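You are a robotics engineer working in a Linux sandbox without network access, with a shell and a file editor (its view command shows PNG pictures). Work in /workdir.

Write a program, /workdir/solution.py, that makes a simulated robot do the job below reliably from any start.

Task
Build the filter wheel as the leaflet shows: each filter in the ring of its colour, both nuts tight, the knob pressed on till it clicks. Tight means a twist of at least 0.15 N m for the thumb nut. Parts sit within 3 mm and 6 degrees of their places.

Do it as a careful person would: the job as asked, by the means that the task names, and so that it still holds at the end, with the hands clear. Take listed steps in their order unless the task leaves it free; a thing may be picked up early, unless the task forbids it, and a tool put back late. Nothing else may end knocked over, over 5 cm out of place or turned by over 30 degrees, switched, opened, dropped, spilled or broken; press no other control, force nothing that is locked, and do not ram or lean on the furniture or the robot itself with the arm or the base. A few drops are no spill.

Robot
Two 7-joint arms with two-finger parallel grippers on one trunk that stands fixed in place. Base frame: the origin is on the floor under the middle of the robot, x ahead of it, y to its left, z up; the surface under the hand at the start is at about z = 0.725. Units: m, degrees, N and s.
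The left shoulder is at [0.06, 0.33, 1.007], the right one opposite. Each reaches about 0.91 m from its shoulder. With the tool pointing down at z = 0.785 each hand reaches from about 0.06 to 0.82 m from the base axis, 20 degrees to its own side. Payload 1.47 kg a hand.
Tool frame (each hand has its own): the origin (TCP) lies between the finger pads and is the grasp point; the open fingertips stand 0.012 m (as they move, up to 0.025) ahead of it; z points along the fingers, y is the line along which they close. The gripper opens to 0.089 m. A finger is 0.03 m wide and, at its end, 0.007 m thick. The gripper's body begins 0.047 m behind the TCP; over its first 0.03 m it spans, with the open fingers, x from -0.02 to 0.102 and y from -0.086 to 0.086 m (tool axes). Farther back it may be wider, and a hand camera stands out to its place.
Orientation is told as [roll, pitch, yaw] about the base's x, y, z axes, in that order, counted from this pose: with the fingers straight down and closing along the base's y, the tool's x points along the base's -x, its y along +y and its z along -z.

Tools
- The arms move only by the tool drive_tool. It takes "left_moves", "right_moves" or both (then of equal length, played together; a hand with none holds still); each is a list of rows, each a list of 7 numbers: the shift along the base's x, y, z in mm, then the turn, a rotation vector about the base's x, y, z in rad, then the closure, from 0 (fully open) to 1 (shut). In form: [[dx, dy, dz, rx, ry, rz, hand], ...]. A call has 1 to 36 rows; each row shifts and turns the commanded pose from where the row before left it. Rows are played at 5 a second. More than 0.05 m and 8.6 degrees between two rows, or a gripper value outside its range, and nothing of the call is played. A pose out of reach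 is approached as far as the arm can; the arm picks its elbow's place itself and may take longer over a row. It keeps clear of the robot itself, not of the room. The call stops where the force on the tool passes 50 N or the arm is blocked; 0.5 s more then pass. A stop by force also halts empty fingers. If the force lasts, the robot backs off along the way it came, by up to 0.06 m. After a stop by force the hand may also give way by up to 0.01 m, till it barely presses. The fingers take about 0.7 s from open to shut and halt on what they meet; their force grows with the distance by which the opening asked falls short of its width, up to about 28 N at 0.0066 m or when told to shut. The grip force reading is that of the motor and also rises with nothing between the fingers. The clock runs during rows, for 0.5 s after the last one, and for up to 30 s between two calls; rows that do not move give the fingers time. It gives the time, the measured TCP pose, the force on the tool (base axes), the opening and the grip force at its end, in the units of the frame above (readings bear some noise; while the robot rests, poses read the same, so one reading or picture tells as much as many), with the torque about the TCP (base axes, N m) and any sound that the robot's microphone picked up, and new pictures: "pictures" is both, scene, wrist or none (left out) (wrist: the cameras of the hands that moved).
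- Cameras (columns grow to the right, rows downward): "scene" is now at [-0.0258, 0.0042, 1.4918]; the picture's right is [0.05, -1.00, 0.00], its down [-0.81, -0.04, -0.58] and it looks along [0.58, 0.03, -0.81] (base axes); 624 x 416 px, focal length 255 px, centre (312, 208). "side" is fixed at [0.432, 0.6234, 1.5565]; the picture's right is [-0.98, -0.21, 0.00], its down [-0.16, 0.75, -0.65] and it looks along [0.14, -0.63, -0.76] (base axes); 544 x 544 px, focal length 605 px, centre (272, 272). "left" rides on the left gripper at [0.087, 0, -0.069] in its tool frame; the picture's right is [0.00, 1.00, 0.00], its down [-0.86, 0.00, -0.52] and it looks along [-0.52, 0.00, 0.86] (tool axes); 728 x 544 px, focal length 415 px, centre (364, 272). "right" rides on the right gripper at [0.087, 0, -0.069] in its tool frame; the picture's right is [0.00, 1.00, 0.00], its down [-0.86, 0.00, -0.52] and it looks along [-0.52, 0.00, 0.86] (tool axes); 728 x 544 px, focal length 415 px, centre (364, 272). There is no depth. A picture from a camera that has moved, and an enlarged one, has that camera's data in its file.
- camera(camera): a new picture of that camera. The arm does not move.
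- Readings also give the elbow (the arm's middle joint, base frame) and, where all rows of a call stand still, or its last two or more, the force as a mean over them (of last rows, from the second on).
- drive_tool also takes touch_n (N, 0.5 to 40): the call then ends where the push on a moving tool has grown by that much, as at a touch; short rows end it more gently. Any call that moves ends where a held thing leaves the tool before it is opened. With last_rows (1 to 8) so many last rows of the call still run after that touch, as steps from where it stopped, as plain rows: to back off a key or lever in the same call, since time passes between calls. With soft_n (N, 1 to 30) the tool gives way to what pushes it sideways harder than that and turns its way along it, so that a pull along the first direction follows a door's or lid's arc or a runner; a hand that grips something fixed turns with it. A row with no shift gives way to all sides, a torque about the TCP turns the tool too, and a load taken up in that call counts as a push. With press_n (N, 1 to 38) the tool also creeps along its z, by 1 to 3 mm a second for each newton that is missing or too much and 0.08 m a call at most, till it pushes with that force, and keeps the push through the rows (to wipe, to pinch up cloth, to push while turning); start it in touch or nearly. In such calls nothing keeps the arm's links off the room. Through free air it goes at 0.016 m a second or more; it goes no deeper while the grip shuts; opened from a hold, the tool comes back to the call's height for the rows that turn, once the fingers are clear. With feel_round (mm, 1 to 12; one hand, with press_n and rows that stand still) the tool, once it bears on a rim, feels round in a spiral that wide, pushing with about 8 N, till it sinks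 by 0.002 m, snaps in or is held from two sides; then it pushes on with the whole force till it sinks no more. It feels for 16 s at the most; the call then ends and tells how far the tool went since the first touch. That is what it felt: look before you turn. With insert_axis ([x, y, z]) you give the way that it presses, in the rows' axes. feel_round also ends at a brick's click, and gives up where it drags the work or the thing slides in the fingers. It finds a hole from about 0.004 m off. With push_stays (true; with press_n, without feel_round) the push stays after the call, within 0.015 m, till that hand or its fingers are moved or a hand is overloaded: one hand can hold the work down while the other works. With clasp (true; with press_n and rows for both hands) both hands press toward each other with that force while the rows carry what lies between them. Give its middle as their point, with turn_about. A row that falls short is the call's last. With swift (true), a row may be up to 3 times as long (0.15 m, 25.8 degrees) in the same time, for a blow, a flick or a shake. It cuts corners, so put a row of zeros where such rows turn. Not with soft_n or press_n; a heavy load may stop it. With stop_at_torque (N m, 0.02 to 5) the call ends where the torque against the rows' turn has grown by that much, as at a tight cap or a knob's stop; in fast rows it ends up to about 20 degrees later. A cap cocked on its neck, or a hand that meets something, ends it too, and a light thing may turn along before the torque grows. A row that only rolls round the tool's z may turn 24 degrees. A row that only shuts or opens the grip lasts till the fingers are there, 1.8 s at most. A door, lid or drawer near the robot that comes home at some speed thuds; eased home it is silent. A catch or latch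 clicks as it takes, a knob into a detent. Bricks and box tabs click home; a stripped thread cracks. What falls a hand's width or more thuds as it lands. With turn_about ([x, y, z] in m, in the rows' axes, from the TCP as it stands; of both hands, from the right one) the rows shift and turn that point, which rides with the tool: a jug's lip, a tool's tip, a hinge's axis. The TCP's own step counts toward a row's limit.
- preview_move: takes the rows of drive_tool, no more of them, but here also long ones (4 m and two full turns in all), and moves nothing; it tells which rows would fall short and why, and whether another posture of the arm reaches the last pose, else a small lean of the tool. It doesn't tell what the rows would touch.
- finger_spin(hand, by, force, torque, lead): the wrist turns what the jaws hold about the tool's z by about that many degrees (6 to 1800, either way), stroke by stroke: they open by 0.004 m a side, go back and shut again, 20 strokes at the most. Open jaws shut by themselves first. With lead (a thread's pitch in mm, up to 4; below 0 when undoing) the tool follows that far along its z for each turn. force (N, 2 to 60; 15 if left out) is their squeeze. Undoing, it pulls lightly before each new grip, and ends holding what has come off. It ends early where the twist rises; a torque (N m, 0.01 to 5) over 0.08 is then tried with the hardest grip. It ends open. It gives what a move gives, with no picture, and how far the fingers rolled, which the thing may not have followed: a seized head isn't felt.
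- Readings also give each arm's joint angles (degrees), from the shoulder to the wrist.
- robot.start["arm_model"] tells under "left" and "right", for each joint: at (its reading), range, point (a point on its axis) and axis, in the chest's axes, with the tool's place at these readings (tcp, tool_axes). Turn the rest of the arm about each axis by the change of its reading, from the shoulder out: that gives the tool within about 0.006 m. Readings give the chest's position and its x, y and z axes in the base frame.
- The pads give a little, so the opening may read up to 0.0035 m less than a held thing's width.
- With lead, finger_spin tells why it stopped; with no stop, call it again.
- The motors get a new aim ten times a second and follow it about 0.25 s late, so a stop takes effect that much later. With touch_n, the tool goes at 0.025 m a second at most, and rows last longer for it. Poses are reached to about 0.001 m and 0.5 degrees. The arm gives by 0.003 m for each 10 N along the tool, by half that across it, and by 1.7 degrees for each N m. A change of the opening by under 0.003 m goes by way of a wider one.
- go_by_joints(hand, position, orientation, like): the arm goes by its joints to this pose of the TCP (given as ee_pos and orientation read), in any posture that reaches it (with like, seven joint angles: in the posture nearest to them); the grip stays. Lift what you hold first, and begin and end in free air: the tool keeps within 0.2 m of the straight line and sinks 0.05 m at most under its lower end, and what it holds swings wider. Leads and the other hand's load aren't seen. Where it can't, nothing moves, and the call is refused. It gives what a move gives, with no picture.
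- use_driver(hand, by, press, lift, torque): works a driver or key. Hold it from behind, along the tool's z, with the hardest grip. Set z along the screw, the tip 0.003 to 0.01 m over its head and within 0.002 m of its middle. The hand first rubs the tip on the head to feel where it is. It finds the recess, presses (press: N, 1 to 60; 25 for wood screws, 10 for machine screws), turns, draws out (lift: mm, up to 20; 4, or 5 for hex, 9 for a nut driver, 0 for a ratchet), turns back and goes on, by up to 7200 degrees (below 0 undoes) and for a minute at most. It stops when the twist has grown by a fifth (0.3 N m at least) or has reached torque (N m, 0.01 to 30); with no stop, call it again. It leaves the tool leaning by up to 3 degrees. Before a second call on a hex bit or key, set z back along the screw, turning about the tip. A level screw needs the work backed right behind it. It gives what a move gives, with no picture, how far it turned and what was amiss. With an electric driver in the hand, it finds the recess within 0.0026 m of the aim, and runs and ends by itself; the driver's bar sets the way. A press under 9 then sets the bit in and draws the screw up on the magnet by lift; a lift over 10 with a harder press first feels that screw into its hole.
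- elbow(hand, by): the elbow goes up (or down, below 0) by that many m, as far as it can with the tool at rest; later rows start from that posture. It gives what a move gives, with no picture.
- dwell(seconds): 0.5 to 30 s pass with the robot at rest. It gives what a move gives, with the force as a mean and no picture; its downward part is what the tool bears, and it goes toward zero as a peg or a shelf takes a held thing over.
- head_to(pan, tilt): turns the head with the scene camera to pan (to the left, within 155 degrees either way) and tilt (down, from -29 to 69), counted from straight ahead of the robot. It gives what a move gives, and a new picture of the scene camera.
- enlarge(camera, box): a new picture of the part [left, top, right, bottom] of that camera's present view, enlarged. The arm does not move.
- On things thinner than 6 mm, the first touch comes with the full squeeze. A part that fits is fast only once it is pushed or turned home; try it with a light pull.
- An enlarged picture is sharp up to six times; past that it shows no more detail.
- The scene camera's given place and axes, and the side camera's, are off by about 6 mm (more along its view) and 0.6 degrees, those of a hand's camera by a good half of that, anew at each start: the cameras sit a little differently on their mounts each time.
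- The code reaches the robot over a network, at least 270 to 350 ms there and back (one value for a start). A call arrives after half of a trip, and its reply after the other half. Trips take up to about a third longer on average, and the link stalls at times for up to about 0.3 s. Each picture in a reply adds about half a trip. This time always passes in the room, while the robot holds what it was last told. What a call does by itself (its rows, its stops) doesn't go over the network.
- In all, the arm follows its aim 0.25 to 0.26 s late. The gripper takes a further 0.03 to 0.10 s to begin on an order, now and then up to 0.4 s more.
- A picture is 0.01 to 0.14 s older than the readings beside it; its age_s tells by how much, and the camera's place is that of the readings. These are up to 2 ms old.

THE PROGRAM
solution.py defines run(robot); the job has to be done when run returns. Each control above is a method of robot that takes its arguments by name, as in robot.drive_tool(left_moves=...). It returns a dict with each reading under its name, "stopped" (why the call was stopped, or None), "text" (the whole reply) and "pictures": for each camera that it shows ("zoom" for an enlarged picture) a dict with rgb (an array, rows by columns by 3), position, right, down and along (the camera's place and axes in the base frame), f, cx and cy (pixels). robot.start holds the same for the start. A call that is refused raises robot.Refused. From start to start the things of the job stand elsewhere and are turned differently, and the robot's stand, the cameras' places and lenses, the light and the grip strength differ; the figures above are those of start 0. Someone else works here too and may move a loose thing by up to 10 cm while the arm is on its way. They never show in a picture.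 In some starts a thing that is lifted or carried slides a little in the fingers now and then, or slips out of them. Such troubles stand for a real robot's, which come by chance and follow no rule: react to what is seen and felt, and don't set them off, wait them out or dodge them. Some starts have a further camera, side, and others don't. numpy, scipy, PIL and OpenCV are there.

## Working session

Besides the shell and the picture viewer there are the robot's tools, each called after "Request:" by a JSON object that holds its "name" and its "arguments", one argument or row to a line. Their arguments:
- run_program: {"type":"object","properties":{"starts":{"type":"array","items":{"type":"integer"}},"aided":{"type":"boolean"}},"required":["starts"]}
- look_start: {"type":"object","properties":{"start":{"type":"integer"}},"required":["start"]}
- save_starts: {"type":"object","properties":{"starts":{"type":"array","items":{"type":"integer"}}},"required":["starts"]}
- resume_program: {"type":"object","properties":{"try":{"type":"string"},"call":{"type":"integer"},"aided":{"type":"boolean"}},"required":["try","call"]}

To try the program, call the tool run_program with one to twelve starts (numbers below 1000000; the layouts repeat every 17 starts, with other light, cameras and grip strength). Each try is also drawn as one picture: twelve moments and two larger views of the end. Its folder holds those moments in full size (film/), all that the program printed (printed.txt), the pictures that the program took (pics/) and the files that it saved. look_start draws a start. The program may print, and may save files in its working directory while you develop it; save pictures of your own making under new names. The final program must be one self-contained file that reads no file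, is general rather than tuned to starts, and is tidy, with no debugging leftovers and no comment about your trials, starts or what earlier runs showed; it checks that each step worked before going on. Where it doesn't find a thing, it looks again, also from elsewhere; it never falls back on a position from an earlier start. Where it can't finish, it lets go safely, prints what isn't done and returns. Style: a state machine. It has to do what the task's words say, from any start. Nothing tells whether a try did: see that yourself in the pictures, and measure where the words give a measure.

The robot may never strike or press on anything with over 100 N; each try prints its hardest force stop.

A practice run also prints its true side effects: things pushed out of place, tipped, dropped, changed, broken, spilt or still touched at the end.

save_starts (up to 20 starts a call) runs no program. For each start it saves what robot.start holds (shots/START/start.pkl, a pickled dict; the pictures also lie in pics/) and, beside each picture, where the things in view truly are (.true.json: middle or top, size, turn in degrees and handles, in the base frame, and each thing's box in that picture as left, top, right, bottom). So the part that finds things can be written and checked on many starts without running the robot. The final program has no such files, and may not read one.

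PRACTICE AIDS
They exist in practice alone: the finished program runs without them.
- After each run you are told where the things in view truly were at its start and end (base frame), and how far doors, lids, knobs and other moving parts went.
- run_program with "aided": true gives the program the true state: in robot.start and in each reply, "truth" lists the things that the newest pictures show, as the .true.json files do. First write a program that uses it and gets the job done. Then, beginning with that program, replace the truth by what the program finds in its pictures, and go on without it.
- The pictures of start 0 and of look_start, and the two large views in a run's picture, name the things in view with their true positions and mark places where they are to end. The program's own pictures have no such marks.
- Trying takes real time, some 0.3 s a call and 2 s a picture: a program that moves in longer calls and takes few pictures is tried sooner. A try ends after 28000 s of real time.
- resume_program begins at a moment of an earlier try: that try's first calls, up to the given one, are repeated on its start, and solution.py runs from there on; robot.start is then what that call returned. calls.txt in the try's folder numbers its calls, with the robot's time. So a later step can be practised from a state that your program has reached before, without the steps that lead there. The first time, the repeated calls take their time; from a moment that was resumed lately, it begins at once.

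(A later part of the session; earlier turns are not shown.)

```bash
cd /workdir; cat src/00_head.py src/10_view.py src/20_find.py
```

```text
"""Builds the filter wheel in the leaflet's order: bush, disc, filters, bar, thumb nuts, knob.

The head camera surveys the bench. The hand cameras are calibrated against the fixed base plate,
and then locate each part before it is gripped, in the fingers before it is fitted, and in its
seat afterwards. Lengths are in metres and angles in degrees; a pose is a 4 x 4 matrix.
"""
import copy
import enum
import functools
import itertools
from dataclasses import dataclass

import cv2
import numpy as np
from scipy import ndimage
from scipy.optimize import least_squares
from scipy.spatial.transform import Rotation

MM = 0.001
UP = np.array([0.0, 0.0, 1.0])

# ------------------------------------------------------------------------------------ the kit
# Heights on the base count from the top of its plate, in the base's own frame, whose x axis
# runs from the red mark to the sensor.

BENCH_Z = 0.725
BENCH_AREA = (0.22, 0.92, -0.56, 0.60)
PLATE_SIZE = (150 * MM, 190 * MM, 12 * MM)
POST_Y = 76 * MM
SHAFT_TOP, POST_TOP, STUD_TOP = 66 * MM, 42 * MM, 64 * MM
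BAR_SIZE = (184 * MM, 32 * MM, 10 * MM)
DISC_THICKNESS = 8 * MM
RING_CIRCLE, RING_INNER, RING_OUTER = 45 * MM, 11.1 * MM, 14.8 * MM
RING_ORDER = ("white", "red", "orange", "yellow", "green", "teal", "blue", "purple")
HUES = {"red": 1, "orange": 22, "yellow": 44, "green": 122, "teal": 181, "blue": 222, "purple": 269}


@dataclass(frozen=True)
class Shape:
    """A round part, in mm: stacked cylinders (radius, bottom, top) and rims (radius, height)."""
    solids: tuple
    rims: tuple

    @property
    def radius(self):
        return max(solid[0] for solid in self.solids) * MM

    @property
    def height(self):
        return max(rim[1] for rim in self.rims) * MM


SHAPES = {
    "filter": Shape(((10, 0, 7), (12, 7, 17)),
                    ((11, 18), (8.6, 18), (8, 17.4), (11.9, 7), (10, 0), (8.8, 0))),
    "nut": Shape(((8, 0, 4.5), (12.8, 4.5, 15)),
                 ((12, 16), (4.05, 16), (3.4, 15.35), (12.7, 4.5), (8, 0), (3.6, 0))),
    "bush": Shape(((12.5, 0, 12),), ((12.5, 12), (6.5, 12), (12.5, 0), (6.5, 0))),
    "knob": Shape(((15.9, 0, 19),), ((15, 20), (7.2, 20), (6.15, 20), (15.8, 0), (6.15, 0))),
    "washer": Shape(((15.5, 0, 9),), ((15.5, 9), (4.3, 9), (15.5, 0))),
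    "wide nut": Shape(((15.8, 4, 15),), ((15, 16), (4.3, 16), (15.8, 4))),
    "disc": Shape(((61, 0, 8), (14, 8, 26)), ((14, 26), (14, 8), (61, 8), (61, 0))),
}
LARGE = ("disc", "bar")


# ----------------------------------------------------------------------------------- geometry

def wrap(angle):
    return (angle + 180) % 360 - 180


def heading(vector):
    return np.degrees(np.arctan2(vector[1], vector[0]))


def frame(position=(0, 0, 0), yaw=0.0, pitch=0.0, roll=0.0):
    pose = np.eye(4)
    pose[:3, :3] = Rotation.from_euler("xyz", [roll, pitch, yaw], degrees=True).as_matrix()
    pose[:3, 3] = position
    return pose


def nudge(change):
    """The pose of a small change: a shift, then a rotation vector in radians."""
    pose = np.eye(4)
    pose[:3, :3] = Rotation.from_rotvec(change[3:]).as_matrix()
    pose[:3, 3] = change[:3]
    return pose


def inverse(pose):
    return np.linalg.inv(pose)


def carry(pose, points):
    return np.asarray(points) @ pose[:3, :3].T + pose[:3, 3]


def turned(pose, angle):
    """The pose, turned about the upright through its origin."""
    return frame(pose[:3, 3], angle) @ frame(-pose[:3, 3]) @ pose


def lifted(pose, height):
    return frame(height * UP) @ pose


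def at_height(pose, z):
    return lifted(pose, z - pose[2, 3])


def yaw_of(pose):
    return heading(pose[:3, 0])


def lean_of(pose):
    return np.degrees(np.arccos(np.clip(pose[2, 2], -1, 1)))


def gap(first, second):
    """The level distance between two poses."""
    return float(np.linalg.norm(first[:2, 3] - second[:2, 3]))


def levelled(pose):
    return frame(pose[:3, 3], yaw_of(pose))


def height_of(kind):
    return BAR_SIZE[2] if kind == "bar" else SHAPES[kind].height


def radius_of(kind):
    return BAR_SIZE[0] / 2 if kind == "bar" else SHAPES[kind].radius


def hull_of(kind):
    """Points on the outside of a part, in its own frame."""
    if kind == "bar":
        return np.vstack([rectangle(BAR_SIZE[0] / 2, BAR_SIZE[1] / 2, z, 10 * MM) for z in (0, BAR_SIZE[2])])[:, :3]
    return np.vstack([circle((0, 0, z * MM), radius * MM, 12 + int(radius) // 4 * 4)
                      for radius, z in SHAPES[kind].rims])[:, :3]


def ring_centre(colour):
    """The middle of a ring in the disc's frame, whose x axis points away from the white ring."""
    angle = np.pi - RING_ORDER.index(colour) * np.pi / 4
    return np.array([RING_CIRCLE * np.cos(angle), RING_CIRCLE * np.sin(angle), DISC_THICKNESS])


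# An outline is an array of edge samples: point (3), tangent (3) and the number of its curve.

def circle(centre, radius, count=40):
    angle = 2 * np.pi * (np.arange(count) + 0.5) / count
    out = np.c_[np.cos(angle), np.sin(angle), np.zeros(count)]
    return np.c_[np.asarray(centre) + radius * out, np.cross(UP, out)]


def segment(start, end, count):
    start, end = np.asarray(start, float), np.asarray(end, float)
    along = (np.arange(count)[:, None] + 0.5) / count
    tangent = (end - start) / np.linalg.norm(end - start)
    return np.c_[start + along * (end - start), np.tile(tangent, (count, 1))]


def rectangle(half_x, half_y, z, spacing=4 * MM):
    corners = np.array([[half_x, half_y, z], [-half_x, half_y, z],
                        [-half_x, -half_y, z], [half_x, -half_y, z]])
    return np.vstack([segment(a, b, int(np.linalg.norm(b - a) / spacing))
                      for a, b in zip(corners, np.roll(corners, -1, axis=0))])


def outline_of(curves):
    return np.vstack([np.c_[curve, np.full(len(curve), k)] for k, curve in enumerate(curves)])


def hidden(points, eye, cylinders):
    """Which points lie behind upright cylinders (x, y, radius, bottom, top), seen from the eye."""
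    ray = eye - points
    flat = np.maximum((ray[:, :2] ** 2).sum(1), 1e-12)
    rise = np.where(abs(ray[:, 2]) < 1e-9, 1e-9, ray[:, 2])
    covered = np.zeros(len(points), bool)
    for x, y, radius, bottom, top in cylinders:
        offset = points[:, :2] - [x, y]
        middle = -(offset * ray[:, :2]).sum(1) / flat
        spread = middle ** 2 - ((offset ** 2).sum(1) - radius ** 2) / flat
        half = np.sqrt(np.maximum(spread, 0))
        ends = np.sort([(bottom - points[:, 2]) / rise, (top - points[:, 2]) / rise], axis=0)
        enter = np.maximum(np.maximum(middle - half, ends[0]), 0)
        covered |= (spread > 0) & (enter < np.minimum(np.minimum(middle + half, ends[1]), 1))
    return covered


def round_outline(shape, eye, count=40):
    """The edges of a round part that show from the eye, all in the part's frame."""
    curves = [circle((0, 0, z * MM), radius * MM, count) for radius, z in shape.rims]
    radius, bottom, top = np.array(max(shape.solids)) * MM
    reach = np.hypot(*eye[:2])
    if reach > 2 * radius:
        angles = np.arctan2(eye[1], eye[0]) + np.array([1, -1]) * np.arccos(radius / reach)
        feet = radius * np.c_[np.cos(angles), np.sin(angles)]
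        curves.append(np.vstack([segment([*xy, bottom], [*xy, top], count // 8) for xy in feet]))
    outline = outline_of(curves)
    solids = [(0, 0, (r - 0.1) * MM, (z0 + 0.1) * MM, (z1 - 0.1) * MM) for r, z0, z1 in shape.solids]
    return outline[~hidden(outline[:, :3], eye, solids)]


def base_outline():
    mark = np.array([[-73.4, 5.85, 0.1], [-62.6, 0, 0.1], [-73.4, -5.85, 0.1]]) * MM
    return outline_of([rectangle(74.4 * MM, 94.4 * MM, -0.6 * MM),
                       np.vstack([segment(mark[0], mark[1], 8), segment(mark[1], mark[2], 8)]),
                       circle((45 * MM, 0, 8 * MM), 6 * MM, 24)])


def disc_outline():
    return outline_of([circle(ring_centre(colour) + 0.4 * MM * UP, RING_OUTER, 32)
                       for colour in RING_ORDER])


def bar_outline():
    top = BAR_SIZE[2]
    return outline_of([rectangle(BAR_SIZE[0] / 2, BAR_SIZE[1] / 2, top, 3 * MM),
                       circle((0, 0, top), 6.75 * MM, 32),
                       circle((POST_Y, 0, top), 3.45 * MM, 20),
                       circle((-POST_Y, 0, top), 3.45 * MM, 20)])


BASE_OUTLINE, DISC_OUTLINE, BAR_OUTLINE = base_outline(), disc_outline(), bar_outline()


def outline_for(kind, pose, view, count=40):
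    if kind in ("base", "disc", "bar"):
        return {"base": BASE_OUTLINE, "disc": DISC_OUTLINE, "bar": BAR_OUTLINE}[kind]
    return round_outline(SHAPES[kind], carry(inverse(pose), view.eye), count)


# ----------------------------------------------------------------------------------- pictures

class View:
    """A picture with its camera. The mount is the correction to the camera's reported pose."""

    def __init__(self, picture, mount=None):
        self.rgb = picture["rgb"]
        self.image = cv2.GaussianBlur(self.rgb.astype(np.float32), (0, 0), 0.8)
        self.focal = picture["f"]
        self.centre = np.array([picture["cx"], picture["cy"]]) - 0.5
        u, _, vt = np.linalg.svd(np.array([picture[k] for k in ("right", "down", "along")]).T)
        self.reported = frame(picture["position"])
        self.reported[:3, :3] = u @ vt
        self.clear = np.ones(self.rgb.shape[:2], np.float32)
        self.clear[:3] = self.clear[-3:] = self.clear[:, :3] = self.clear[:, -3:] = 0
        self.pose = self.reported
        self._grain = None
        if mount is not None:
            self.remount(mount)

    def remount(self, mount):
        self.pose = self.reported @ nudge(mount)

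    @property
    def eye(self):
        return self.pose[:3, 3]

    def project(self, points):
        local = (np.asarray(points) - self.eye) @ self.pose[:3, :3]
        return self.centre + self.focal * local[..., :2] / np.maximum(local[..., 2:], 1e-3)

    def scale(self, points):
        """Pixels per metre at these points."""
        return self.focal / np.maximum((np.asarray(points) - self.eye) @ self.pose[:3, 2], 1e-3)

    def sample(self, layer, pixels):
        grid = np.asarray(pixels, np.float32).reshape(-1, pixels.shape[-2], 2)
        values = cv2.remap(layer, grid, None, cv2.INTER_LINEAR)
        return values.reshape(pixels.shape[:-1] + layer.shape[2:])

    def shows(self, points):
        return self.sample(self.clear, self.project(points)) > 0.99

    def block(self, corners):
        """Leaves out the part of the picture that a convex body covers."""
        pixels = np.clip(self.project(corners), -1e4, 1e4).astype(np.int32)
        cv2.fillConvexPoly(self.clear, cv2.convexHull(pixels), 0)

    def coarser(self, point, detail):
        """This view, shrunk if need be till a pixel spans about that much at the point."""
        zoom = 1 / (detail * self.scale(point))
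        if zoom > 0.8:
            return self
        view = copy.copy(self)
        view.image, view.clear = (cv2.resize(layer, None, fx=zoom, fy=zoom, interpolation=cv2.INTER_AREA)
                                  for layer in (self.image, self.clear))
        view.image = cv2.GaussianBlur(view.image, (0, 0), 0.7)
        view.focal, view.centre, view._grain = zoom * self.focal, zoom * (self.centre + 0.5) - 0.5, None
        return view

    def trace(self, outline, pose):
        """The outline's pixels, and its normals there."""
        pixels = self.project(carry(pose, outline[:, :3]))
        step = self.project(carry(pose, outline[:, :3] + 1e-4 * outline[:, 3:6])) - pixels
        step /= np.maximum(np.linalg.norm(step, axis=1, keepdims=True), 1e-9)
        return pixels, np.c_[step[:, 1], -step[:, 0]]

    @property
    def grain(self):
        """Per pixel, the doubled direction of its edge; its length nears 1 on a clear edge."""
        if self._grain is None:
            level = np.log(self.image + 25)
            dx, dy = cv2.Sobel(level, -1, 1, 0) / 8, cv2.Sobel(level, -1, 0, 1) / 8
            xx, yy, xy = (dx * dx).sum(2), (dy * dy).sum(2), (dx * dy).sum(2)
            length = np.sqrt(xx + yy) + 1e-6
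            weight = self.clear / (length * (length + 0.035))
            self._grain = np.dstack([(xx - yy) * weight, 2 * xy * weight]).astype(np.float32)
        return self._grain

    def match(self, outline, pose, shifts):
        """How well the outline lies on edges (0 to 1), for each shift of the pose."""
        pixels, normal = self.trace(outline, pose)
        middle = carry(pose, outline[:, :3].mean(0))
        moved = np.float32(pixels) + np.float32(self.project(middle + shifts) - self.project(middle))[:, None]
        doubled = np.c_[normal[:, 0] ** 2 - normal[:, 1] ** 2, 2 * normal[:, 0] * normal[:, 1]]
        curve = outline[:, 6].astype(int)
        weight = 1 / np.sqrt(np.bincount(curve)[curve])
        support = self.sample(self.grain, moved).reshape(len(shifts), -1)
        return support @ np.float32(doubled * weight[:, None] / weight.sum()).ravel()

    def edges(self, outline, pose, reach):
        """The strongest edge near each sample: its pixel, its normal, and metres per pixel there,
        which is zero where no edge was found."""
        pixels, normal = self.trace(outline, pose)
        scale = self.scale(carry(pose, outline[:, :3]))
        span = np.clip(reach * scale, 2.0, 60.0)
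        steps = np.linspace(-1, 1, 2 * int(1.5 * span.max()) + 3)
        across = normal[:, None]
        line = pixels[:, None] + (steps * span[:, None])[..., None] * across
        slope = 0
        for aside in (-1.5, 0, 1.5):
            beside = line + aside * across[..., ::-1] * [1, -1]
            slope += (self.sample(self.image, beside + 0.7 * across)
                      - self.sample(self.image, beside - 0.7 * across))
        slope = np.linalg.norm(slope, axis=2) / 3
        peak = np.clip(np.argmax(slope * (1 - 0.5 * steps ** 2), axis=1), 1, len(steps) - 2)
        before, top, after = (slope[np.arange(len(peak)), peak + k] for k in (-1, 0, 1))
        between = np.clip(0.5 * (before - after) / np.minimum(before - 2 * top + after, -1e-6), -1, 1)
        found = pixels + ((steps[peak] + between * (steps[1] - steps[0])) * span)[:, None] * normal
        good = (top >= np.maximum(before, after)) & (top > 3) & (self.sample(self.clear, found) > 0.99)
        return found, normal, good / scale


def refine(sights, start, reaches, slack=None):
    """Fits parameters to edges. A sight is (view, outline, place), where place(parameters) gives
    the outline's pose. Slack is how far each parameter is expected to stray from its start.
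    Gives the parameters and the share of the samples in view that lie on an edge."""
    start = np.asarray(start, float)
    values = start

    def errors(trial, seen):
        parts = []
        for (view, outline, place), (found, normal, weight) in zip(sights, seen):
            points = carry(place(trial), outline[:, :3])
            parts.append(((view.project(points) - found) * normal).sum(1) * weight / MM)
        if slack is not None:
            parts.append(0.1 * (trial - start) / slack)
        return np.concatenate(parts)

    for reach in reaches:
        seen = [view.edges(outline, place(values), reach) for view, outline, place in sights]
        values = least_squares(errors, values, args=(seen,), loss="cauchy", x_scale="jac",
                               f_scale=max(0.25 * reach / MM, 0.1), max_nfev=30).x
    found = np.concatenate([weight for _, _, weight in seen]) > 0
    close = abs(errors(values, seen)[:len(found)]) < 0.35
    in_view = sum(view.shows(carry(place(values), outline[:, :3])).sum()
                  for view, outline, place in sights)
    return values, (found & close).sum() / max(in_view, 20)


def shift_grid(first, second, half, step):
    """Shifts over a square that is spanned by two directions."""
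    ticks = np.arange(-half, half + step / 2, step)
    a, b = np.meshgrid(ticks, ticks)
    return a.reshape(-1, 1) * np.asarray(first) + b.reshape(-1, 1) * np.asarray(second)


def locate(view, kind, pose, half=8 * MM, turns=(0,), step=0.5 * MM):
    """Looks for a part near a pose, at that pose's height. Gives its pose and the match."""
    view = view.coarser(pose[:3, 3], step)
    outline = outline_for(kind, pose, view)
    shifts = shift_grid((1, 0, 0), (0, 1, 0), half, step)
    tries = [turned(pose, turn) for turn in turns]
    scores = np.array([view.match(outline, tried, shifts) for tried in tries])
    turn, shift = np.unravel_index(np.argmax(scores), scores.shape)
    return frame(shifts[shift]) @ tries[turn], scores[turn, shift]


def settle(view, kind, pose, reaches=(1.2 * MM, 0.6 * MM), outline=None, slack=None):
    """Refines the level place and the yaw of a part. Gives its pose and the share of edges found."""
    def place(v):
        return frame([v[0], v[1], 0]) @ turned(pose, np.degrees(v[2]))

    if outline is None:
        outline = outline_for(kind, pose, view)
    if slack is None:
        slack = [5 * MM, 5 * MM, 0.2 if kind in ("base", "disc", "bar") else 1e-4]
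    values, share = refine([(view, outline, place)], np.zeros(3), reaches, np.array(slack))
    return place(values), share


def stitch(tiles):
    """Joins enlarged pictures, all from one camera pose, into one evenly exposed picture."""
    focal = np.median([tile["f"] for tile in tiles])
    spans = np.array([[-t["cx"], -t["cy"], t["rgb"].shape[1] - t["cx"], t["rgb"].shape[0] - t["cy"]]
                      for t in tiles]) * [[focal / t["f"]] for t in tiles]
    corner = spans[:, :2].min(0)
    size = tuple(int(n) for n in spans[:, 2:].max(0) - corner)
    total, weight = 0, 0
    for tile, span in zip(tiles, spans):
        zoom = focal / tile["f"]
        warp = np.c_[zoom * np.eye(2), span[:2] - corner + (zoom - 1) / 2]
        inside = np.pad(np.ones(np.subtract(tile["rgb"].shape[:2], 2), np.uint8), 1)
        share = cv2.warpAffine(cv2.distanceTransform(inside, cv2.DIST_L1, 3), warp, size) ** 3
        layer = np.float32(cv2.warpAffine(tile["rgb"], warp, size))
        overlap = (share > 20) & (weight > 20)
        if overlap.any():
            layer *= np.median(total[overlap] / weight[overlap, None] / (layer[overlap] + 0.5), axis=0)
        total += layer * share[..., None]
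        weight += share
    rgb = (total / np.maximum(weight, 1e-6)[..., None])
    view = View({**tiles[0], "rgb": rgb, "f": focal, "cx": -corner[0], "cy": -corner[1]})
    view.clear *= weight > 20
    return view


# ------------------------------------------------------------------------------ finding parts

@dataclass
class Sighting:
    kind: str
    colour: str
    pose: np.ndarray
    match: float
    close_up: bool = False


def disk(radius):
    return cv2.getStructuringElement(cv2.MORPH_ELLIPSE, (2 * radius + 1, 2 * radius + 1))


class Chart:
    """A picture as a map of the bench at 1 mm a cell, with colours relative to the bare bench."""

    def __init__(self, view, bench, area=BENCH_AREA):
        self.view, self.bench = view, bench
        self.origin = np.array([area[0], area[2], bench + 9 * MM])
        rows, columns = np.mgrid[:round((area[1] - area[0]) / MM), :round((area[3] - area[2]) / MM)]
        self.points = self.point(rows, columns)
        pixels = view.project(self.points)
        self.valid = view.sample(view.clear, pixels) > 0.99
        image = view.sample(view.image, pixels) + 1
        level = np.log(cv2.GaussianBlur(image, (0, 0), 1) + 10)
        even = self.valid & (cv2.morphologyEx(level, cv2.MORPH_GRADIENT, disk(2)).max(2) < 0.07)
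        self.light = np.broadcast_to(np.median(image[even] if even.any() else image[0], axis=0), image.shape)
        for lowest, highest in ((0.5, 1.4), (0.62, 1.14)):
            _, saturation, value = self.hsv(image / self.light)
            self.bare = self.large_patches(even & (saturation < 0.12) & (value > lowest) & (value < highest))
            weight = np.float32(self.bare)[..., None] + np.float32(1e-4)
            mixed = weight * np.where(self.bare[..., None], image, self.light)
            self.light = self.smooth(mixed) / self.smooth(weight)[..., None]
        self.hue, self.saturation, self.value = self.hsv(image / self.light)

    @staticmethod
    def large_patches(mask):
        labels, _ = ndimage.label(cv2.morphologyEx(np.uint8(mask), cv2.MORPH_OPEN, disk(3)))
        sizes = np.bincount(labels.ravel())
        sizes[0] = 0
        return (sizes > 0.2 * sizes.max())[labels]

    @staticmethod
    def hsv(rgb):
        hsv = cv2.cvtColor(np.float32(rgb).reshape(1, -1, 3), cv2.COLOR_RGB2HSV)
        return np.moveaxis(hsv.reshape(np.shape(rgb)), -1, 0)

    @staticmethod
    def smooth(layer):
        small = cv2.resize(layer, None, fx=0.2, fy=0.2, interpolation=cv2.INTER_AREA)
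        return cv2.resize(cv2.GaussianBlur(small, (0, 0), 3.5), layer.shape[1::-1])

    def point(self, row, column):
        return self.origin + MM * np.stack([row, column, np.zeros_like(row)], axis=-1)

    def cell(self, points):
        cells = np.round((np.asarray(points) - self.origin)[..., :2] / MM).astype(int)
        return tuple(np.moveaxis(np.clip(cells, 0, np.subtract(self.valid.shape, 1)), -1, 0))

    def tint(self, points):
        """Hue, saturation and value at points in space."""
        return self.hsv(self.view.sample(self.view.image, self.view.project(points))
                        / self.light[self.cell(points)])

    @staticmethod
    def is_colour(colour, hue, saturation, value):
        if colour == "white":
            return (value > 1.13) & (saturation < 0.13)
        if colour == "black":
            return (value < 0.6) & (saturation < 0.2)
        if colour == "cream":
            return (value > 1.1) & (saturation < 0.35)
        width, least = {"red": (11, 0.25), "orange": (10, 0.3), "yellow": (14, 0.3)}.get(colour, (20, 0.18))
        return (abs(wrap(hue - HUES[colour])) < width) & (saturation > least)

    def mask(self, colour):
        return self.valid & self.is_colour(colour, self.hue, self.saturation, self.value)

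    def things(self):
        """Where the picture shows anything but the bench."""
        return cv2.erode(cv2.morphologyEx(np.uint8(~self.bare), cv2.MORPH_OPEN, disk(5)), disk(3)) > 0

    def patches(self, colour):
        """Where the picture has this colour, with the holes filled."""
        solid = cv2.morphologyEx(np.uint8(self.mask(colour)), cv2.MORPH_CLOSE, disk(2))
        borders, _ = cv2.findContours(solid, cv2.RETR_EXTERNAL, cv2.CHAIN_APPROX_NONE)
        return cv2.drawContours(solid, borders, -1, 1, -1)

    def spots(self, mask, smallest, largest):
        """The middles of a mask's round patches, with radii between the given ones in mm."""
        depth = cv2.GaussianBlur(cv2.distanceTransform(np.uint8(mask), cv2.DIST_L2, 5), (0, 0), 2)
        peaks = (depth == ndimage.maximum_filter(depth, 2 * smallest + 5)) & (depth > smallest) & (depth < largest)
        return list(self.point(*cv2.connectedComponentsWithStats(np.uint8(peaks))[3][1:].T[::-1]))

    def stands_free(self, point, radius):
        """Whether bare bench shows round most of a thing."""
        around = self.cell(circle(point, radius + 14 * MM)[:, :3])
        return self.bare[around].sum() > 0.2 * max(self.valid[around].sum(), 15)

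    def slab(self, mask, size, height):
        """The pose of the patch most like a slab of this size, up to half a turn, and its fill."""
        coarse = cv2.resize(np.float32(mask), None, fx=1 / 3, fy=1 / 3, interpolation=cv2.INTER_AREA)
        half = int(np.hypot(*size[:2]) / 6 / MM) + 6
        cells = np.stack(np.mgrid[-half:half + 1, -half:half + 1], axis=-1) * 3 * MM
        best = (-1, None)
        for yaw in range(0, 180, 3):
            beyond = (abs(cells @ frame(yaw=yaw)[:2, :2]) - np.array(size[:2]) / 2).max(-1)
            inside, around = beyond < 0, (beyond > 6 * MM) & (beyond < 15 * MM)
            kernel = np.float32(inside / inside.sum() - around / around.sum())
            fill = cv2.filter2D(coarse, -1, kernel, borderType=cv2.BORDER_CONSTANT)
            row, column = np.unravel_index(np.argmax(fill), fill.shape)
            if fill[row, column] > best[0]:
                best = (fill[row, column], frame(self.point(3 * row + 1, 3 * column + 1), yaw))
        fill, pose = best
        pose[2, 3] = height
        return pose, fill


def find_slab(chart, kind, colour, size, height):
    pose, fill = chart.slab(chart.mask(colour), size, height)
    turns = [half + fine for half in (0, 180) for fine in np.arange(-3, 3.1, 0.75)]
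    pose, match = locate(chart.view, kind, pose, 9 * MM, turns, 0.75 * MM)
    if fill < 0.45 or match < 0.15:
        return []
    return [Sighting(kind, colour, settle(chart.view, kind, pose)[0], match)]


def find_base(chart):
    return find_slab(chart, "base", "cream", PLATE_SIZE, chart.bench + PLATE_SIZE[2])


def find_bar(chart):
    return find_slab(chart, "bar", "blue", BAR_SIZE, chart.bench)


def paint_share(chart, kind, colour, pose):
    """The share of a part's painted face in view that has the colour it should have."""
    if kind == "disc":
        face = DISC_OUTLINE[:, :3] + np.cross(UP, DISC_OUTLINE[:, 3:6]) * (RING_OUTER - RING_INNER) / 2
        colours = np.array(RING_ORDER)[DISC_OUTLINE[:, 6].astype(int)]
    else:
        face = (rectangle(BAR_SIZE[0] / 2 - 4 * MM, BAR_SIZE[1] / 2 - 4 * MM, BAR_SIZE[2]) if kind == "bar"
                else circle(SHAPES[kind].height * UP, 0.78 * SHAPES[kind].radius))[:, :3]
        colours = np.full(len(face), colour)
    face = carry(pose, face)
    tints, shown = chart.tint(face), chart.view.shows(face)
    right = sum((chart.is_colour(c, *tints) & shown & (colours == c)).sum() for c in set(colours))
    return right / max(shown.sum(), 0.3 * len(face))


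def read_disc(chart, pose):
    """The disc near a pose, with its yaw as the colours of its rings tell it."""
    pose, _ = locate(chart.view, "disc", pose, 10 * MM, np.arange(0, 45, 1.5), 1 * MM)
    pose = max((turned(pose, 45 * k) for k in range(len(RING_ORDER))),
               key=lambda tried: paint_share(chart, "disc", "black", tried))
    return Sighting("disc", "black", pose, paint_share(chart, "disc", "black", pose))


def find_disc(chart):
    found = [read_disc(chart, frame([*spot[:2], chart.bench])) for spot in chart.spots(chart.things(), 35, 75)
             if chart.stands_free(spot, SHAPES["disc"].radius)]
    return [sighting for sighting in found if sighting.match > 0.45]


KINDS_BY_COLOUR = {"yellow": ("filter", "nut", "bush", "washer"), "green": ("filter", "wide nut"),
                   "black": ("knob",)}


def identify(chart, colour, point, half=11 * MM):
    """The small round part of this colour that stands upright near a point, if there is one."""
    foot = frame([*point[:2], chart.bench])
    options = [Sighting(kind, colour, *locate(chart.view, kind, foot, half))
               for kind in KINDS_BY_COLOUR.get(colour, ("filter",))]
    best = max(options, key=lambda option: option.match)
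    if best.match < 0.4 or paint_share(chart, best.kind, colour, best.pose) < 0.5:
        return None
    upside_down = best.pose @ frame(height_of(best.kind) * UP, roll=180)
    if best.kind != "bush" and locate(chart.view, best.kind, upside_down, 5 * MM)[1] > best.match:
        return None
    best.pose = settle(chart.view, best.kind, best.pose, (0.8 * MM,))[0]
    return best


def find_round_parts(chart, blocks):
    """The small round parts that stand on the bench beside these blocks, the best matches first."""
    found = [identify(chart, colour, spot) for colour in RING_ORDER + ("black",)
             for spot in chart.spots(chart.patches(colour), 6, 21) if chart.stands_free(spot, 15 * MM)]
    kept = []
    for sighting in sorted(filter(None, found), key=lambda s: -s.match):
        if (all(gap(sighting.pose, other.pose) > 20 * MM for other in kept)
                and all(block.distance(sighting.pose[:3, 3]) > 3 * MM for block in blocks)):
            kept.append(sighting)
    return kept


def recognise(view, bench, expected):
    """The part that stands where one of this colour is expected, if there is one."""
    x, y = expected.pose[:2, 3]
    half = 0.12 if expected.kind in LARGE else 0.06
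    chart = Chart(view, bench, (x - half, x + half, y - half, y + half))
    if expected.kind not in LARGE:
        seen = identify(chart, expected.colour, (x, y))
        if seen:
            seen.pose = frame(seen.pose[:3, 3], yaw_of(expected.pose))
        return seen
    pose, match = locate(view, expected.kind, at_height(expected.pose, bench), 11 * MM, np.arange(-3, 3.1, 1))
    if match < 0.25 or paint_share(chart, expected.kind, expected.colour, pose) < 0.5:
        return None
    return Sighting(expected.kind, expected.colour, settle(view, expected.kind, pose)[0], match)


def pinpoint(view, kind, pose, half=6 * MM, turns=(0,)):
    """Locates a part near a pose as finely as the picture allows. Gives its pose and the match."""
    pose, match = locate(view, kind, pose, half, turns)
    if kind in LARGE:
        return settle(view, kind, pose)[0], match
    pose, _ = locate(view, kind, pose, 0.9 * MM, step=0.15 * MM)
    return settle(view, kind, pose, (0.3 * MM,))[0], match


def calibrate(views, base):
    """Fits a hand camera's mount and the base's pose to pictures from several sides.
    Gives both, and the share of the base's edges that were found."""
    middle = np.median([locate(view, "base", base, 24 * MM, step=1.5 * MM)[0][:3, 3] for view in views], axis=0)

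    def place(values, view=None):
        if view:
            view.remount(values[:6])
        return frame(middle + values[6:9], yaw_of(base) + np.degrees(values[9]))

    sights = [(view, BASE_OUTLINE, functools.partial(place, view=view)) for view in views]
    slack = np.array([4 * MM] * 3 + [0.01] * 3 + [10 * MM, 10 * MM, 1 * MM, 0.03])
    values, share = refine(sights, np.zeros(10), np.array([10, 6, 4, 3, 2, 1.5, 1, 0.7, 0.7]) * MM, slack)
    return values[:6], place(values), share
```

```bash
cd /workdir; cat src/25_stray.py src/30_arm.py
```

```text
# ------------------------------------------------------------------------ finding fallen parts
# A fallen part may lie any way up and on top of anything, so it is seen from several sides.

VOXEL = 3 * MM
UPRIGHT = 5


def colour_lumps(charts, kind, colour, place, blocks):
    """The middles of the lumps that have this colour from all sides, the densest first, and the
    cloud of points that have it."""
    half = 0.1 + radius_of(kind)
    ticks = np.arange(-half, half, VOXEL)
    heights = charts[0].bench + np.arange(VOXEL / 2, 0.11, VOXEL)
    points = np.stack(np.meshgrid(place[0] + ticks, place[1] + ticks, heights, indexing="ij"), axis=-1)
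    shown = np.array([chart.view.shows(points) for chart in charts])
    votes = (shown & [chart.is_colour(colour, *chart.tint(points)) for chart in charts]).sum(0)
    solid = np.where(votes == shown.sum(0), 1.0, 0.2) * (votes >= 2)
    for block in blocks:
        solid[solid > 0] *= block.distance(points[solid > 0]) > 1 * MM
    spread = np.array([radius_of(kind), radius_of(kind), 12 * MM]) / 2 / VOXEL
    density = ndimage.gaussian_filter(solid, spread, mode="constant")
    peaks = (density == ndimage.maximum_filter(density, 5)) & (density > 0.08)
    return points[peaks][np.argsort(-density[peaks])], points[solid == 1]


def likely_turns(kind, cloud):
    """The orientations in which a part may lie, as poses about its middle."""
    if kind == "bar":
        axis = np.linalg.svd(cloud - cloud.mean(0), full_matrices=False)[2][0]
        return [frame((0, 0, 0), heading(axis) + yaw, pitch - np.degrees(np.arcsin(axis[2])), roll)
                for yaw in (-3, -1.5, 0, 1.5, 3) for pitch in range(-9, 10, 3) for roll in range(-36, 37, 12)]
    count, steepest = {"disc": (2500, 36), "bush": (400, 97)}.get(kind, (400, 180))
    leans = np.degrees(np.arccos(1 - 2 * np.arange(count) / (count - 1)))
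    return [frame((0, 0, 0), 137.508 * k, lean) for k, lean in enumerate(leans[leans <= steepest])]


def stray_outline(kind, pose, view, count):
    if kind == "bar":
        return BAR_OUTLINE
    return round_outline(SHAPES[kind], carry(inverse(pose), view.eye), count * (2 if kind == "disc" else 1))


def fit_stray(views, kind, middle, cloud):
    """The pose of a part that lies near this middle, and its match."""
    def match(pose, pictures, shifts, count):
        return np.mean([view.match(stray_outline(kind, pose, view, count), pose, shifts) for view in pictures], axis=0)

    def polish(pose):
        for reach in (2.0 * MM, 1.2 * MM, 0.7 * MM):
            sights = [(view, stray_outline(kind, pose, view, 40), lambda v, start=pose: start @ nudge(v))
                      for view in views]
            pose = pose @ nudge(refine(sights, np.zeros(6), (reach,), np.array([3 * MM] * 3 + [0.2] * 3))[0])
        return pose, match(pose, views, np.zeros((1, 3)), 40)[0]

    step = (2.0 if kind in LARGE else 1.3) * MM
    coarse = [view.coarser(middle, step) for view in views]
    shifts = np.mgrid[-5:6, -5:6, -7:6].reshape(3, -1).T * step
    tries = []
    for turn in likely_turns(kind, cloud):
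        pose = frame(middle) @ turn @ frame(-height_of(kind) / 2 * UP)
        scores = match(pose, coarse, shifts, 20)
        tries.append((scores.max(), frame(shifts[scores.argmax()]) @ pose))
    distinct = []
    for _, pose in sorted(tries, key=lambda tried: -tried[0]):
        if len(distinct) < 5 and all(lean_of(inverse(other) @ pose) > 15 for other in distinct):
            distinct.append(pose)
    return max(map(polish, distinct), key=lambda fit: fit[1])


def find_stray(charts, kind, colour, place, blocks):
    """A part that lies near a place and is none of these blocks, if the pictures show one."""
    middles, cloud = colour_lumps(charts, kind, colour, place, blocks)
    known = [block for block in blocks if block.radius > 9 * MM]
    for middle in sorted(middles[:4], key=lambda point: np.linalg.norm(point[:2] - place)):
        near = cloud[np.linalg.norm(cloud - middle, axis=1) < 1.3 * radius_of(kind)]
        if len(near) < 10:
            continue
        pose, match = fit_stray([chart.view for chart in charts], kind, middle, near)
        note("  lump", middle / MM, len(near), pose[:3, 3] / MM, "axis", pose[:3, 2], match)  # DEV
        if match > 0.4 and all(block.distance(carry(pose, height_of(kind) / 2 * UP)) > -3 * MM for block in known):
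            if lean_of(pose) < UPRIGHT:
                pose = levelled(pose)
                if kind == "disc":
                    readings = [read_disc(chart, pose) for chart in charts]
                    pose = frame(pose[:3, 3], yaw_of(max(readings, key=lambda reading: reading.match).pose))
            return Sighting(kind, colour, pose, match, close_up=True)
    return None


# --------------------------------------------------------------------------------------- arms
# A hand's pose has its z axis up the tool and its fingers closing along y. The camera is at -x.

SHOULDERS = {"left": np.array([0.06, 0.33, 1.007]), "right": np.array([0.06, -0.33, 1.007])}
ARM_LENGTH, WRIST_LENGTH, WRIST_OFFSET = 0.649, 0.2467, 0.076
WIDEST = 88.8 * MM
TRAVEL_Z, HIGH_Z = 0.87, 1.0
ROW_SHIFT, ROW_TURN, MOST_ROWS = 35 * MM, 7.5, 36
SIDE_GIVE = 0.15 * MM


class Trouble(Exception):
    """A step did not go as planned."""


def finger_length(width):
    """How far the fingertips stand ahead of the grasp point at this opening."""
    return np.sqrt((55 * MM) ** 2 - (width / 2 - 8.93 * MM) ** 2) - 30.04 * MM


@functools.cache
def gripper_points(width):
    """Points on the underside of the gripper, in the hand's frame."""
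    tip = -finger_length(width) / MM
    profile = ((0, 0, 15), (7, 0, 15), (13, 8, 8), (15, 42, 11), (25, 53, 12), (36, 59, 12), (48, 65, 12))
    points = [(x, side * (width / 2 / MM + out), tip + up) for out, up, half in profile
              for x in np.linspace(-half, half, 5) for side in (-1, 1)]
    points += [(x, y, 46) for x in (-25, 0, 25) for y in np.linspace(-50, 50, 7)]
    points += [(x, y, z) for x, z in ((-72, 64), (-90, 60), (-106, 72), (-106, 97), (58, 76), (58, 115), (38, 180))
               for y in (-14, 0, 14)]
    return np.array(points) * MM


def spare_reach(hand, poses):
    """How much farther the arm could stretch at these poses."""
    axis = poses[..., :3, 2]
    wrist = poses[..., :3, 3] + WRIST_LENGTH * axis - SHOULDERS[hand]
    along = (wrist * axis).sum(-1)
    across = np.sqrt((wrist ** 2).sum(-1) - along ** 2)
    return ARM_LENGTH - np.hypot(along, across - WRIST_OFFSET)


def bearing(hand, poses):
    """The direction from the shoulder to these poses."""
    way = poses[..., :3, 3] - SHOULDERS[hand]
    return np.degrees(np.arctan2(way[..., 1], way[..., 0]))


def twist(hand, poses):
    """How far the wrist is rolled from the middle of its range at these poses."""
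    return wrap(np.degrees(np.arctan2(poses[..., 1, 0], poses[..., 0, 0])) - bearing(hand, poses) - 180)


class Arm:
    def __init__(self, robot, hand):
        self.robot, self.hand = robot, hand
        self.reply = robot.start
        self.side = np.sign(SHOULDERS[hand][1])
        self.closure = 0.0
        self.heard = ""
        self.mount, self.base = np.zeros(6), None
        picture = robot.start["pictures"].get(hand) or robot.camera(camera=hand)["pictures"][hand]
        self.plain = View(picture)
        self.lens = inverse(self.pose) @ self.plain.reported

    def read(self, name):
        return self.reply[f"{self.hand}_{name}"]

    @property
    def pose(self):
        roll, pitch, yaw = self.read("orientation")
        return frame(self.read("ee_pos"), yaw, pitch, roll)

    @property
    def width(self):
        return self.read("gripper_width")

    @property
    def force(self):
        return np.array(self.read("force"))

    def take_in(self, reply):
        self.reply = reply
        self.heard += str(reply.get("heard", ""))
        return reply["stopped"] or ""

    def drive(self, rows, **options):
        """Plays rows of shift (m) and turn (rad). Gives the reason if the call was stopped."""
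        rows = [[*(float(v) / MM for v in row[:3]), *map(float, row[3:]), self.closure] for row in rows]
        for first in range(0, len(rows), MOST_ROWS):
            moves = {f"{self.hand}_moves": rows[first:first + MOST_ROWS]}
            stopped = self.take_in(self.robot.drive_tool(**moves, pictures="none", **options))
            if stopped:
                return stopped
        return ""

    def within_reach(self, pose, spare=6 * MM):
        for _ in range(3):
            short = max(spare - spare_reach(self.hand, pose), 0)
            pose = frame(frame(yaw=bearing(self.hand, pose))[:3, 0] * -short) @ pose
        return pose

    def path_through(self, *targets, stride=ROW_SHIFT):
        """Poses along straight lines, on which the wrist rolls within its range."""
        start = self.pose
        rolled = self.side * self.read("joint angles")[6]
        rolled += wrap(twist(self.hand, start) - rolled)
        path = [start]
        for target in targets:
            ends = [Rotation.from_matrix(pose[:3, :3]).as_euler("xyz", degrees=True)
                    for pose in (start, target)]
            turn = ends[1] - ends[0]
            aim = twist(self.hand, target)
            sweep = aim - rolled + bearing(self.hand, target) - bearing(self.hand, start)
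            turn[2] = wrap(turn[2]) if abs(wrap(turn[2])) < 20 else sweep
            shift = target[:3, 3] - start[:3, 3]
            count = int(max(np.linalg.norm(shift) / stride, np.linalg.norm(turn) / ROW_TURN)) + 1
            path += [self.within_reach(frame(start[:3, 3] + t * shift, *(ends[0] + t * turn)[::-1]))
                     for t in np.arange(1, count) / count] + [target]
            start, rolled = target, aim
        return path

    def rows_through(self, *targets, stride=ROW_SHIFT):
        path = self.path_through(*targets, stride=stride)
        return [[*(after - before)[:3, 3], *Rotation.from_matrix(after[:3, :3] @ before[:3, :3].T).as_rotvec()]
                for before, after in zip(path, path[1:])]

    def move(self, *targets):
        """Goes through free air. Tells whether it has arrived."""
        for _ in range(3):
            stopped = self.drive(self.rows_through(*targets))
            if stopped:
                raise Trouble(f"the {self.hand} arm was stopped: {stopped}")
            targets = targets[-1:]
            miss = np.linalg.norm((self.pose - targets[0])[:3, 3])
            if miss > 4 * MM: note("  MISS", (self.pose - targets[0])[:3, 3] / MM, targets[0][:3, 3], self.read("orientation"), self.read("joint angles"), spare_reach(self.hand, targets[0]) / MM, twist(self.hand, targets[0]), [l[-90:] for l in self.reply["text"].split("\n") if "reach" in l])  # DEV
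            if not 2.5 * MM < miss < 10 * MM:
                break
        return miss < 4 * MM

    def unfold(self, target):
        """Goes by the joints, high over the bench, to face the target with the elbow up."""
        self.move(self.within_reach(at_height(self.pose, max(self.pose[2, 3], HIGH_Z)), 20 * MM))
        aim, rolled = bearing(self.hand, target), twist(self.hand, target)
        position = SHOULDERS[self.hand][:2] + 0.46 * frame(yaw=aim)[:2, 0]
        note("  unfold", self.hand, self.read("joint angles"))  # DEV
        stopped = self.take_in(self.robot.go_by_joints(
            hand=self.hand, position=[*map(float, position), HIGH_Z], orientation=[0, 0, float(wrap(aim + 180 + rolled))],
            like=[float(-self.side * aim), 10, 0, 95, 0, 75, float(self.side * rolled)]))
        if stopped:
            raise Trouble(f"the {self.hand} arm was stopped: {stopped}")

    def cramped(self):
        """Whether the shoulder is in a posture from which it may run into its ends."""
        swing, lean = self.read("joint angles")[:2]
        return lean < -35 or abs(swing + self.side * bearing(self.hand, self.pose)) > 60

    def travel(self, target, safe_height=lambda pose: TRAVEL_Z):
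        """Goes up, across at a safe height, and down to the target."""
        for _ in range(2):
            path = self.path_through(target)
            heights = ndimage.maximum_filter1d([safe_height(pose) for pose in path], 3)
            heights = np.maximum(heights, np.linspace(path[0][2, 3], target[2, 3], len(path)))
            path = [self.within_reach(at_height(pose, z)) for pose, z in zip(path, heights)]
            if self.move(*path, target):
                return
            self.unfold(target)
        raise Trouble(f"the {self.hand} arm does not get to its pose")

    def visit(self, target):
        """Takes the empty hand to a pose over the bench."""
        if self.cramped():
            self.unfold(target)
        self.travel(target)

    def lower(self, z, *waypoints, push=4):
        """Goes down to a height, or till the tool bears on something. Gives how far it fell short."""
        for _ in range(4):
            top = waypoints[-1] if waypoints else frame(SIDE_GIVE * self.force * (1 - UP)) @ self.pose
            before = self.pose[2, 3]
            stopped = self.drive(self.rows_through(*waypoints, at_height(top, z), stride=5 * MM), touch_n=push)
            if stopped and "force" not in stopped:
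                raise Trouble(f"the {self.hand} arm was stopped: {stopped}")
            if min(before - self.pose[2, 3], self.pose[2, 3] - z - 0.4 * MM) < 0.8 * MM:
                break
            waypoints = ()
        return self.pose[2, 3] - z

    def descend(self, target):
        """Lowers the open fingers to a pose, the last bit afresh. Tells whether they got there."""
        z = target[2, 3]
        for height, step in ((z + 3 * MM, 8 * MM), (z, 1 * MM)):
            if self.lower(height, at_height(target, max(self.pose[2, 3] - step, height)), push=5) > 2.5 * MM:
                return False
        return True

    def rise(self, height):
        self.move(self.within_reach(lifted(self.pose, height), 3 * MM))

    def park(self):
        pose = frame([0.25, 0.5 * self.side, 1.05])
        if np.linalg.norm((self.pose - pose)[:3, 3]) > 20 * MM:
            rolled = np.clip(twist(self.hand, self.pose), -120, 120)
            self.travel(pose @ frame(yaw=bearing(self.hand, pose) + 180 + rolled))

    def set_fingers(self, width, wait=True):
        self.closure = float(np.clip(1 - width / WIDEST, 0, 1))
        if wait:
            self.drive(np.zeros((2, 6)))

    def seen_pose(self, view):
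        """The hand's pose as it follows from the place of its camera."""
        return view.reported @ inverse(self.lens)

    def look(self, point=None, radius=None):
        """A picture of the hand's camera, enlarged on a point if one is given."""
        if point is None:
            picture = self.robot.camera(camera=self.hand)["pictures"][self.hand]
        else:
            self.plain.pose = self.pose @ self.lens @ nudge(self.mount)
            size = np.array(self.plain.rgb.shape[1::-1])
            half = size * np.clip(radius * self.plain.scale(point) / size[1], 1 / 12, 0.49)
            middle = np.clip(self.plain.project(point), half, size - half)
            box = [int(v) for v in (*(middle - half), *(middle + half))]
            picture = self.robot.enlarge(camera=self.hand, box=box)["pictures"]["zoom"]
        view = View(picture, self.mount)
        hand = self.seen_pose(view)
        tip, inner = -finger_length(self.width), self.width / 2 + 0.5 * MM
        for side in (-1, 1):
            for outer, half, lowest in ((8, 15.5, -0.5), (14, 9, 7)):
                view.block(carry(hand, list(itertools.product(
                    (-half * MM, half * MM), (side * inner, side * (inner + outer * MM)),
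                    (tip + lowest * MM, 30 * MM)))))
        return view


def head_view(robot):
    """The bench as the head camera sees it, joined from enlarged pictures."""
    wide = View(robot.head_to(pan=0, tilt=52)["pictures"]["scene"])
    x0, x1, y0, y1 = BENCH_AREA
    corners = wide.project([[x, y, z] for x, z in ((x0, BENCH_Z), (x1, BENCH_Z + 0.1)) for y in (y0, y1)])
    size = np.array(wide.rgb.shape[1::-1])
    low, high = np.clip(corners.min(0), 0, size), np.clip(corners.max(0), 0, size)
    counts = np.array([3, 2])
    tile = (high - low + 4 * (counts - 1)) / counts
    tiles = []
    for index in itertools.product(*map(range, counts)):
        corner = low + (tile - 4) * index
        box = [int(v) for v in (*corner, *(corner + tile))]
        tiles.append(robot.enlarge(camera="scene", box=box)["pictures"]["zoom"])
    return stitch(tiles)
```

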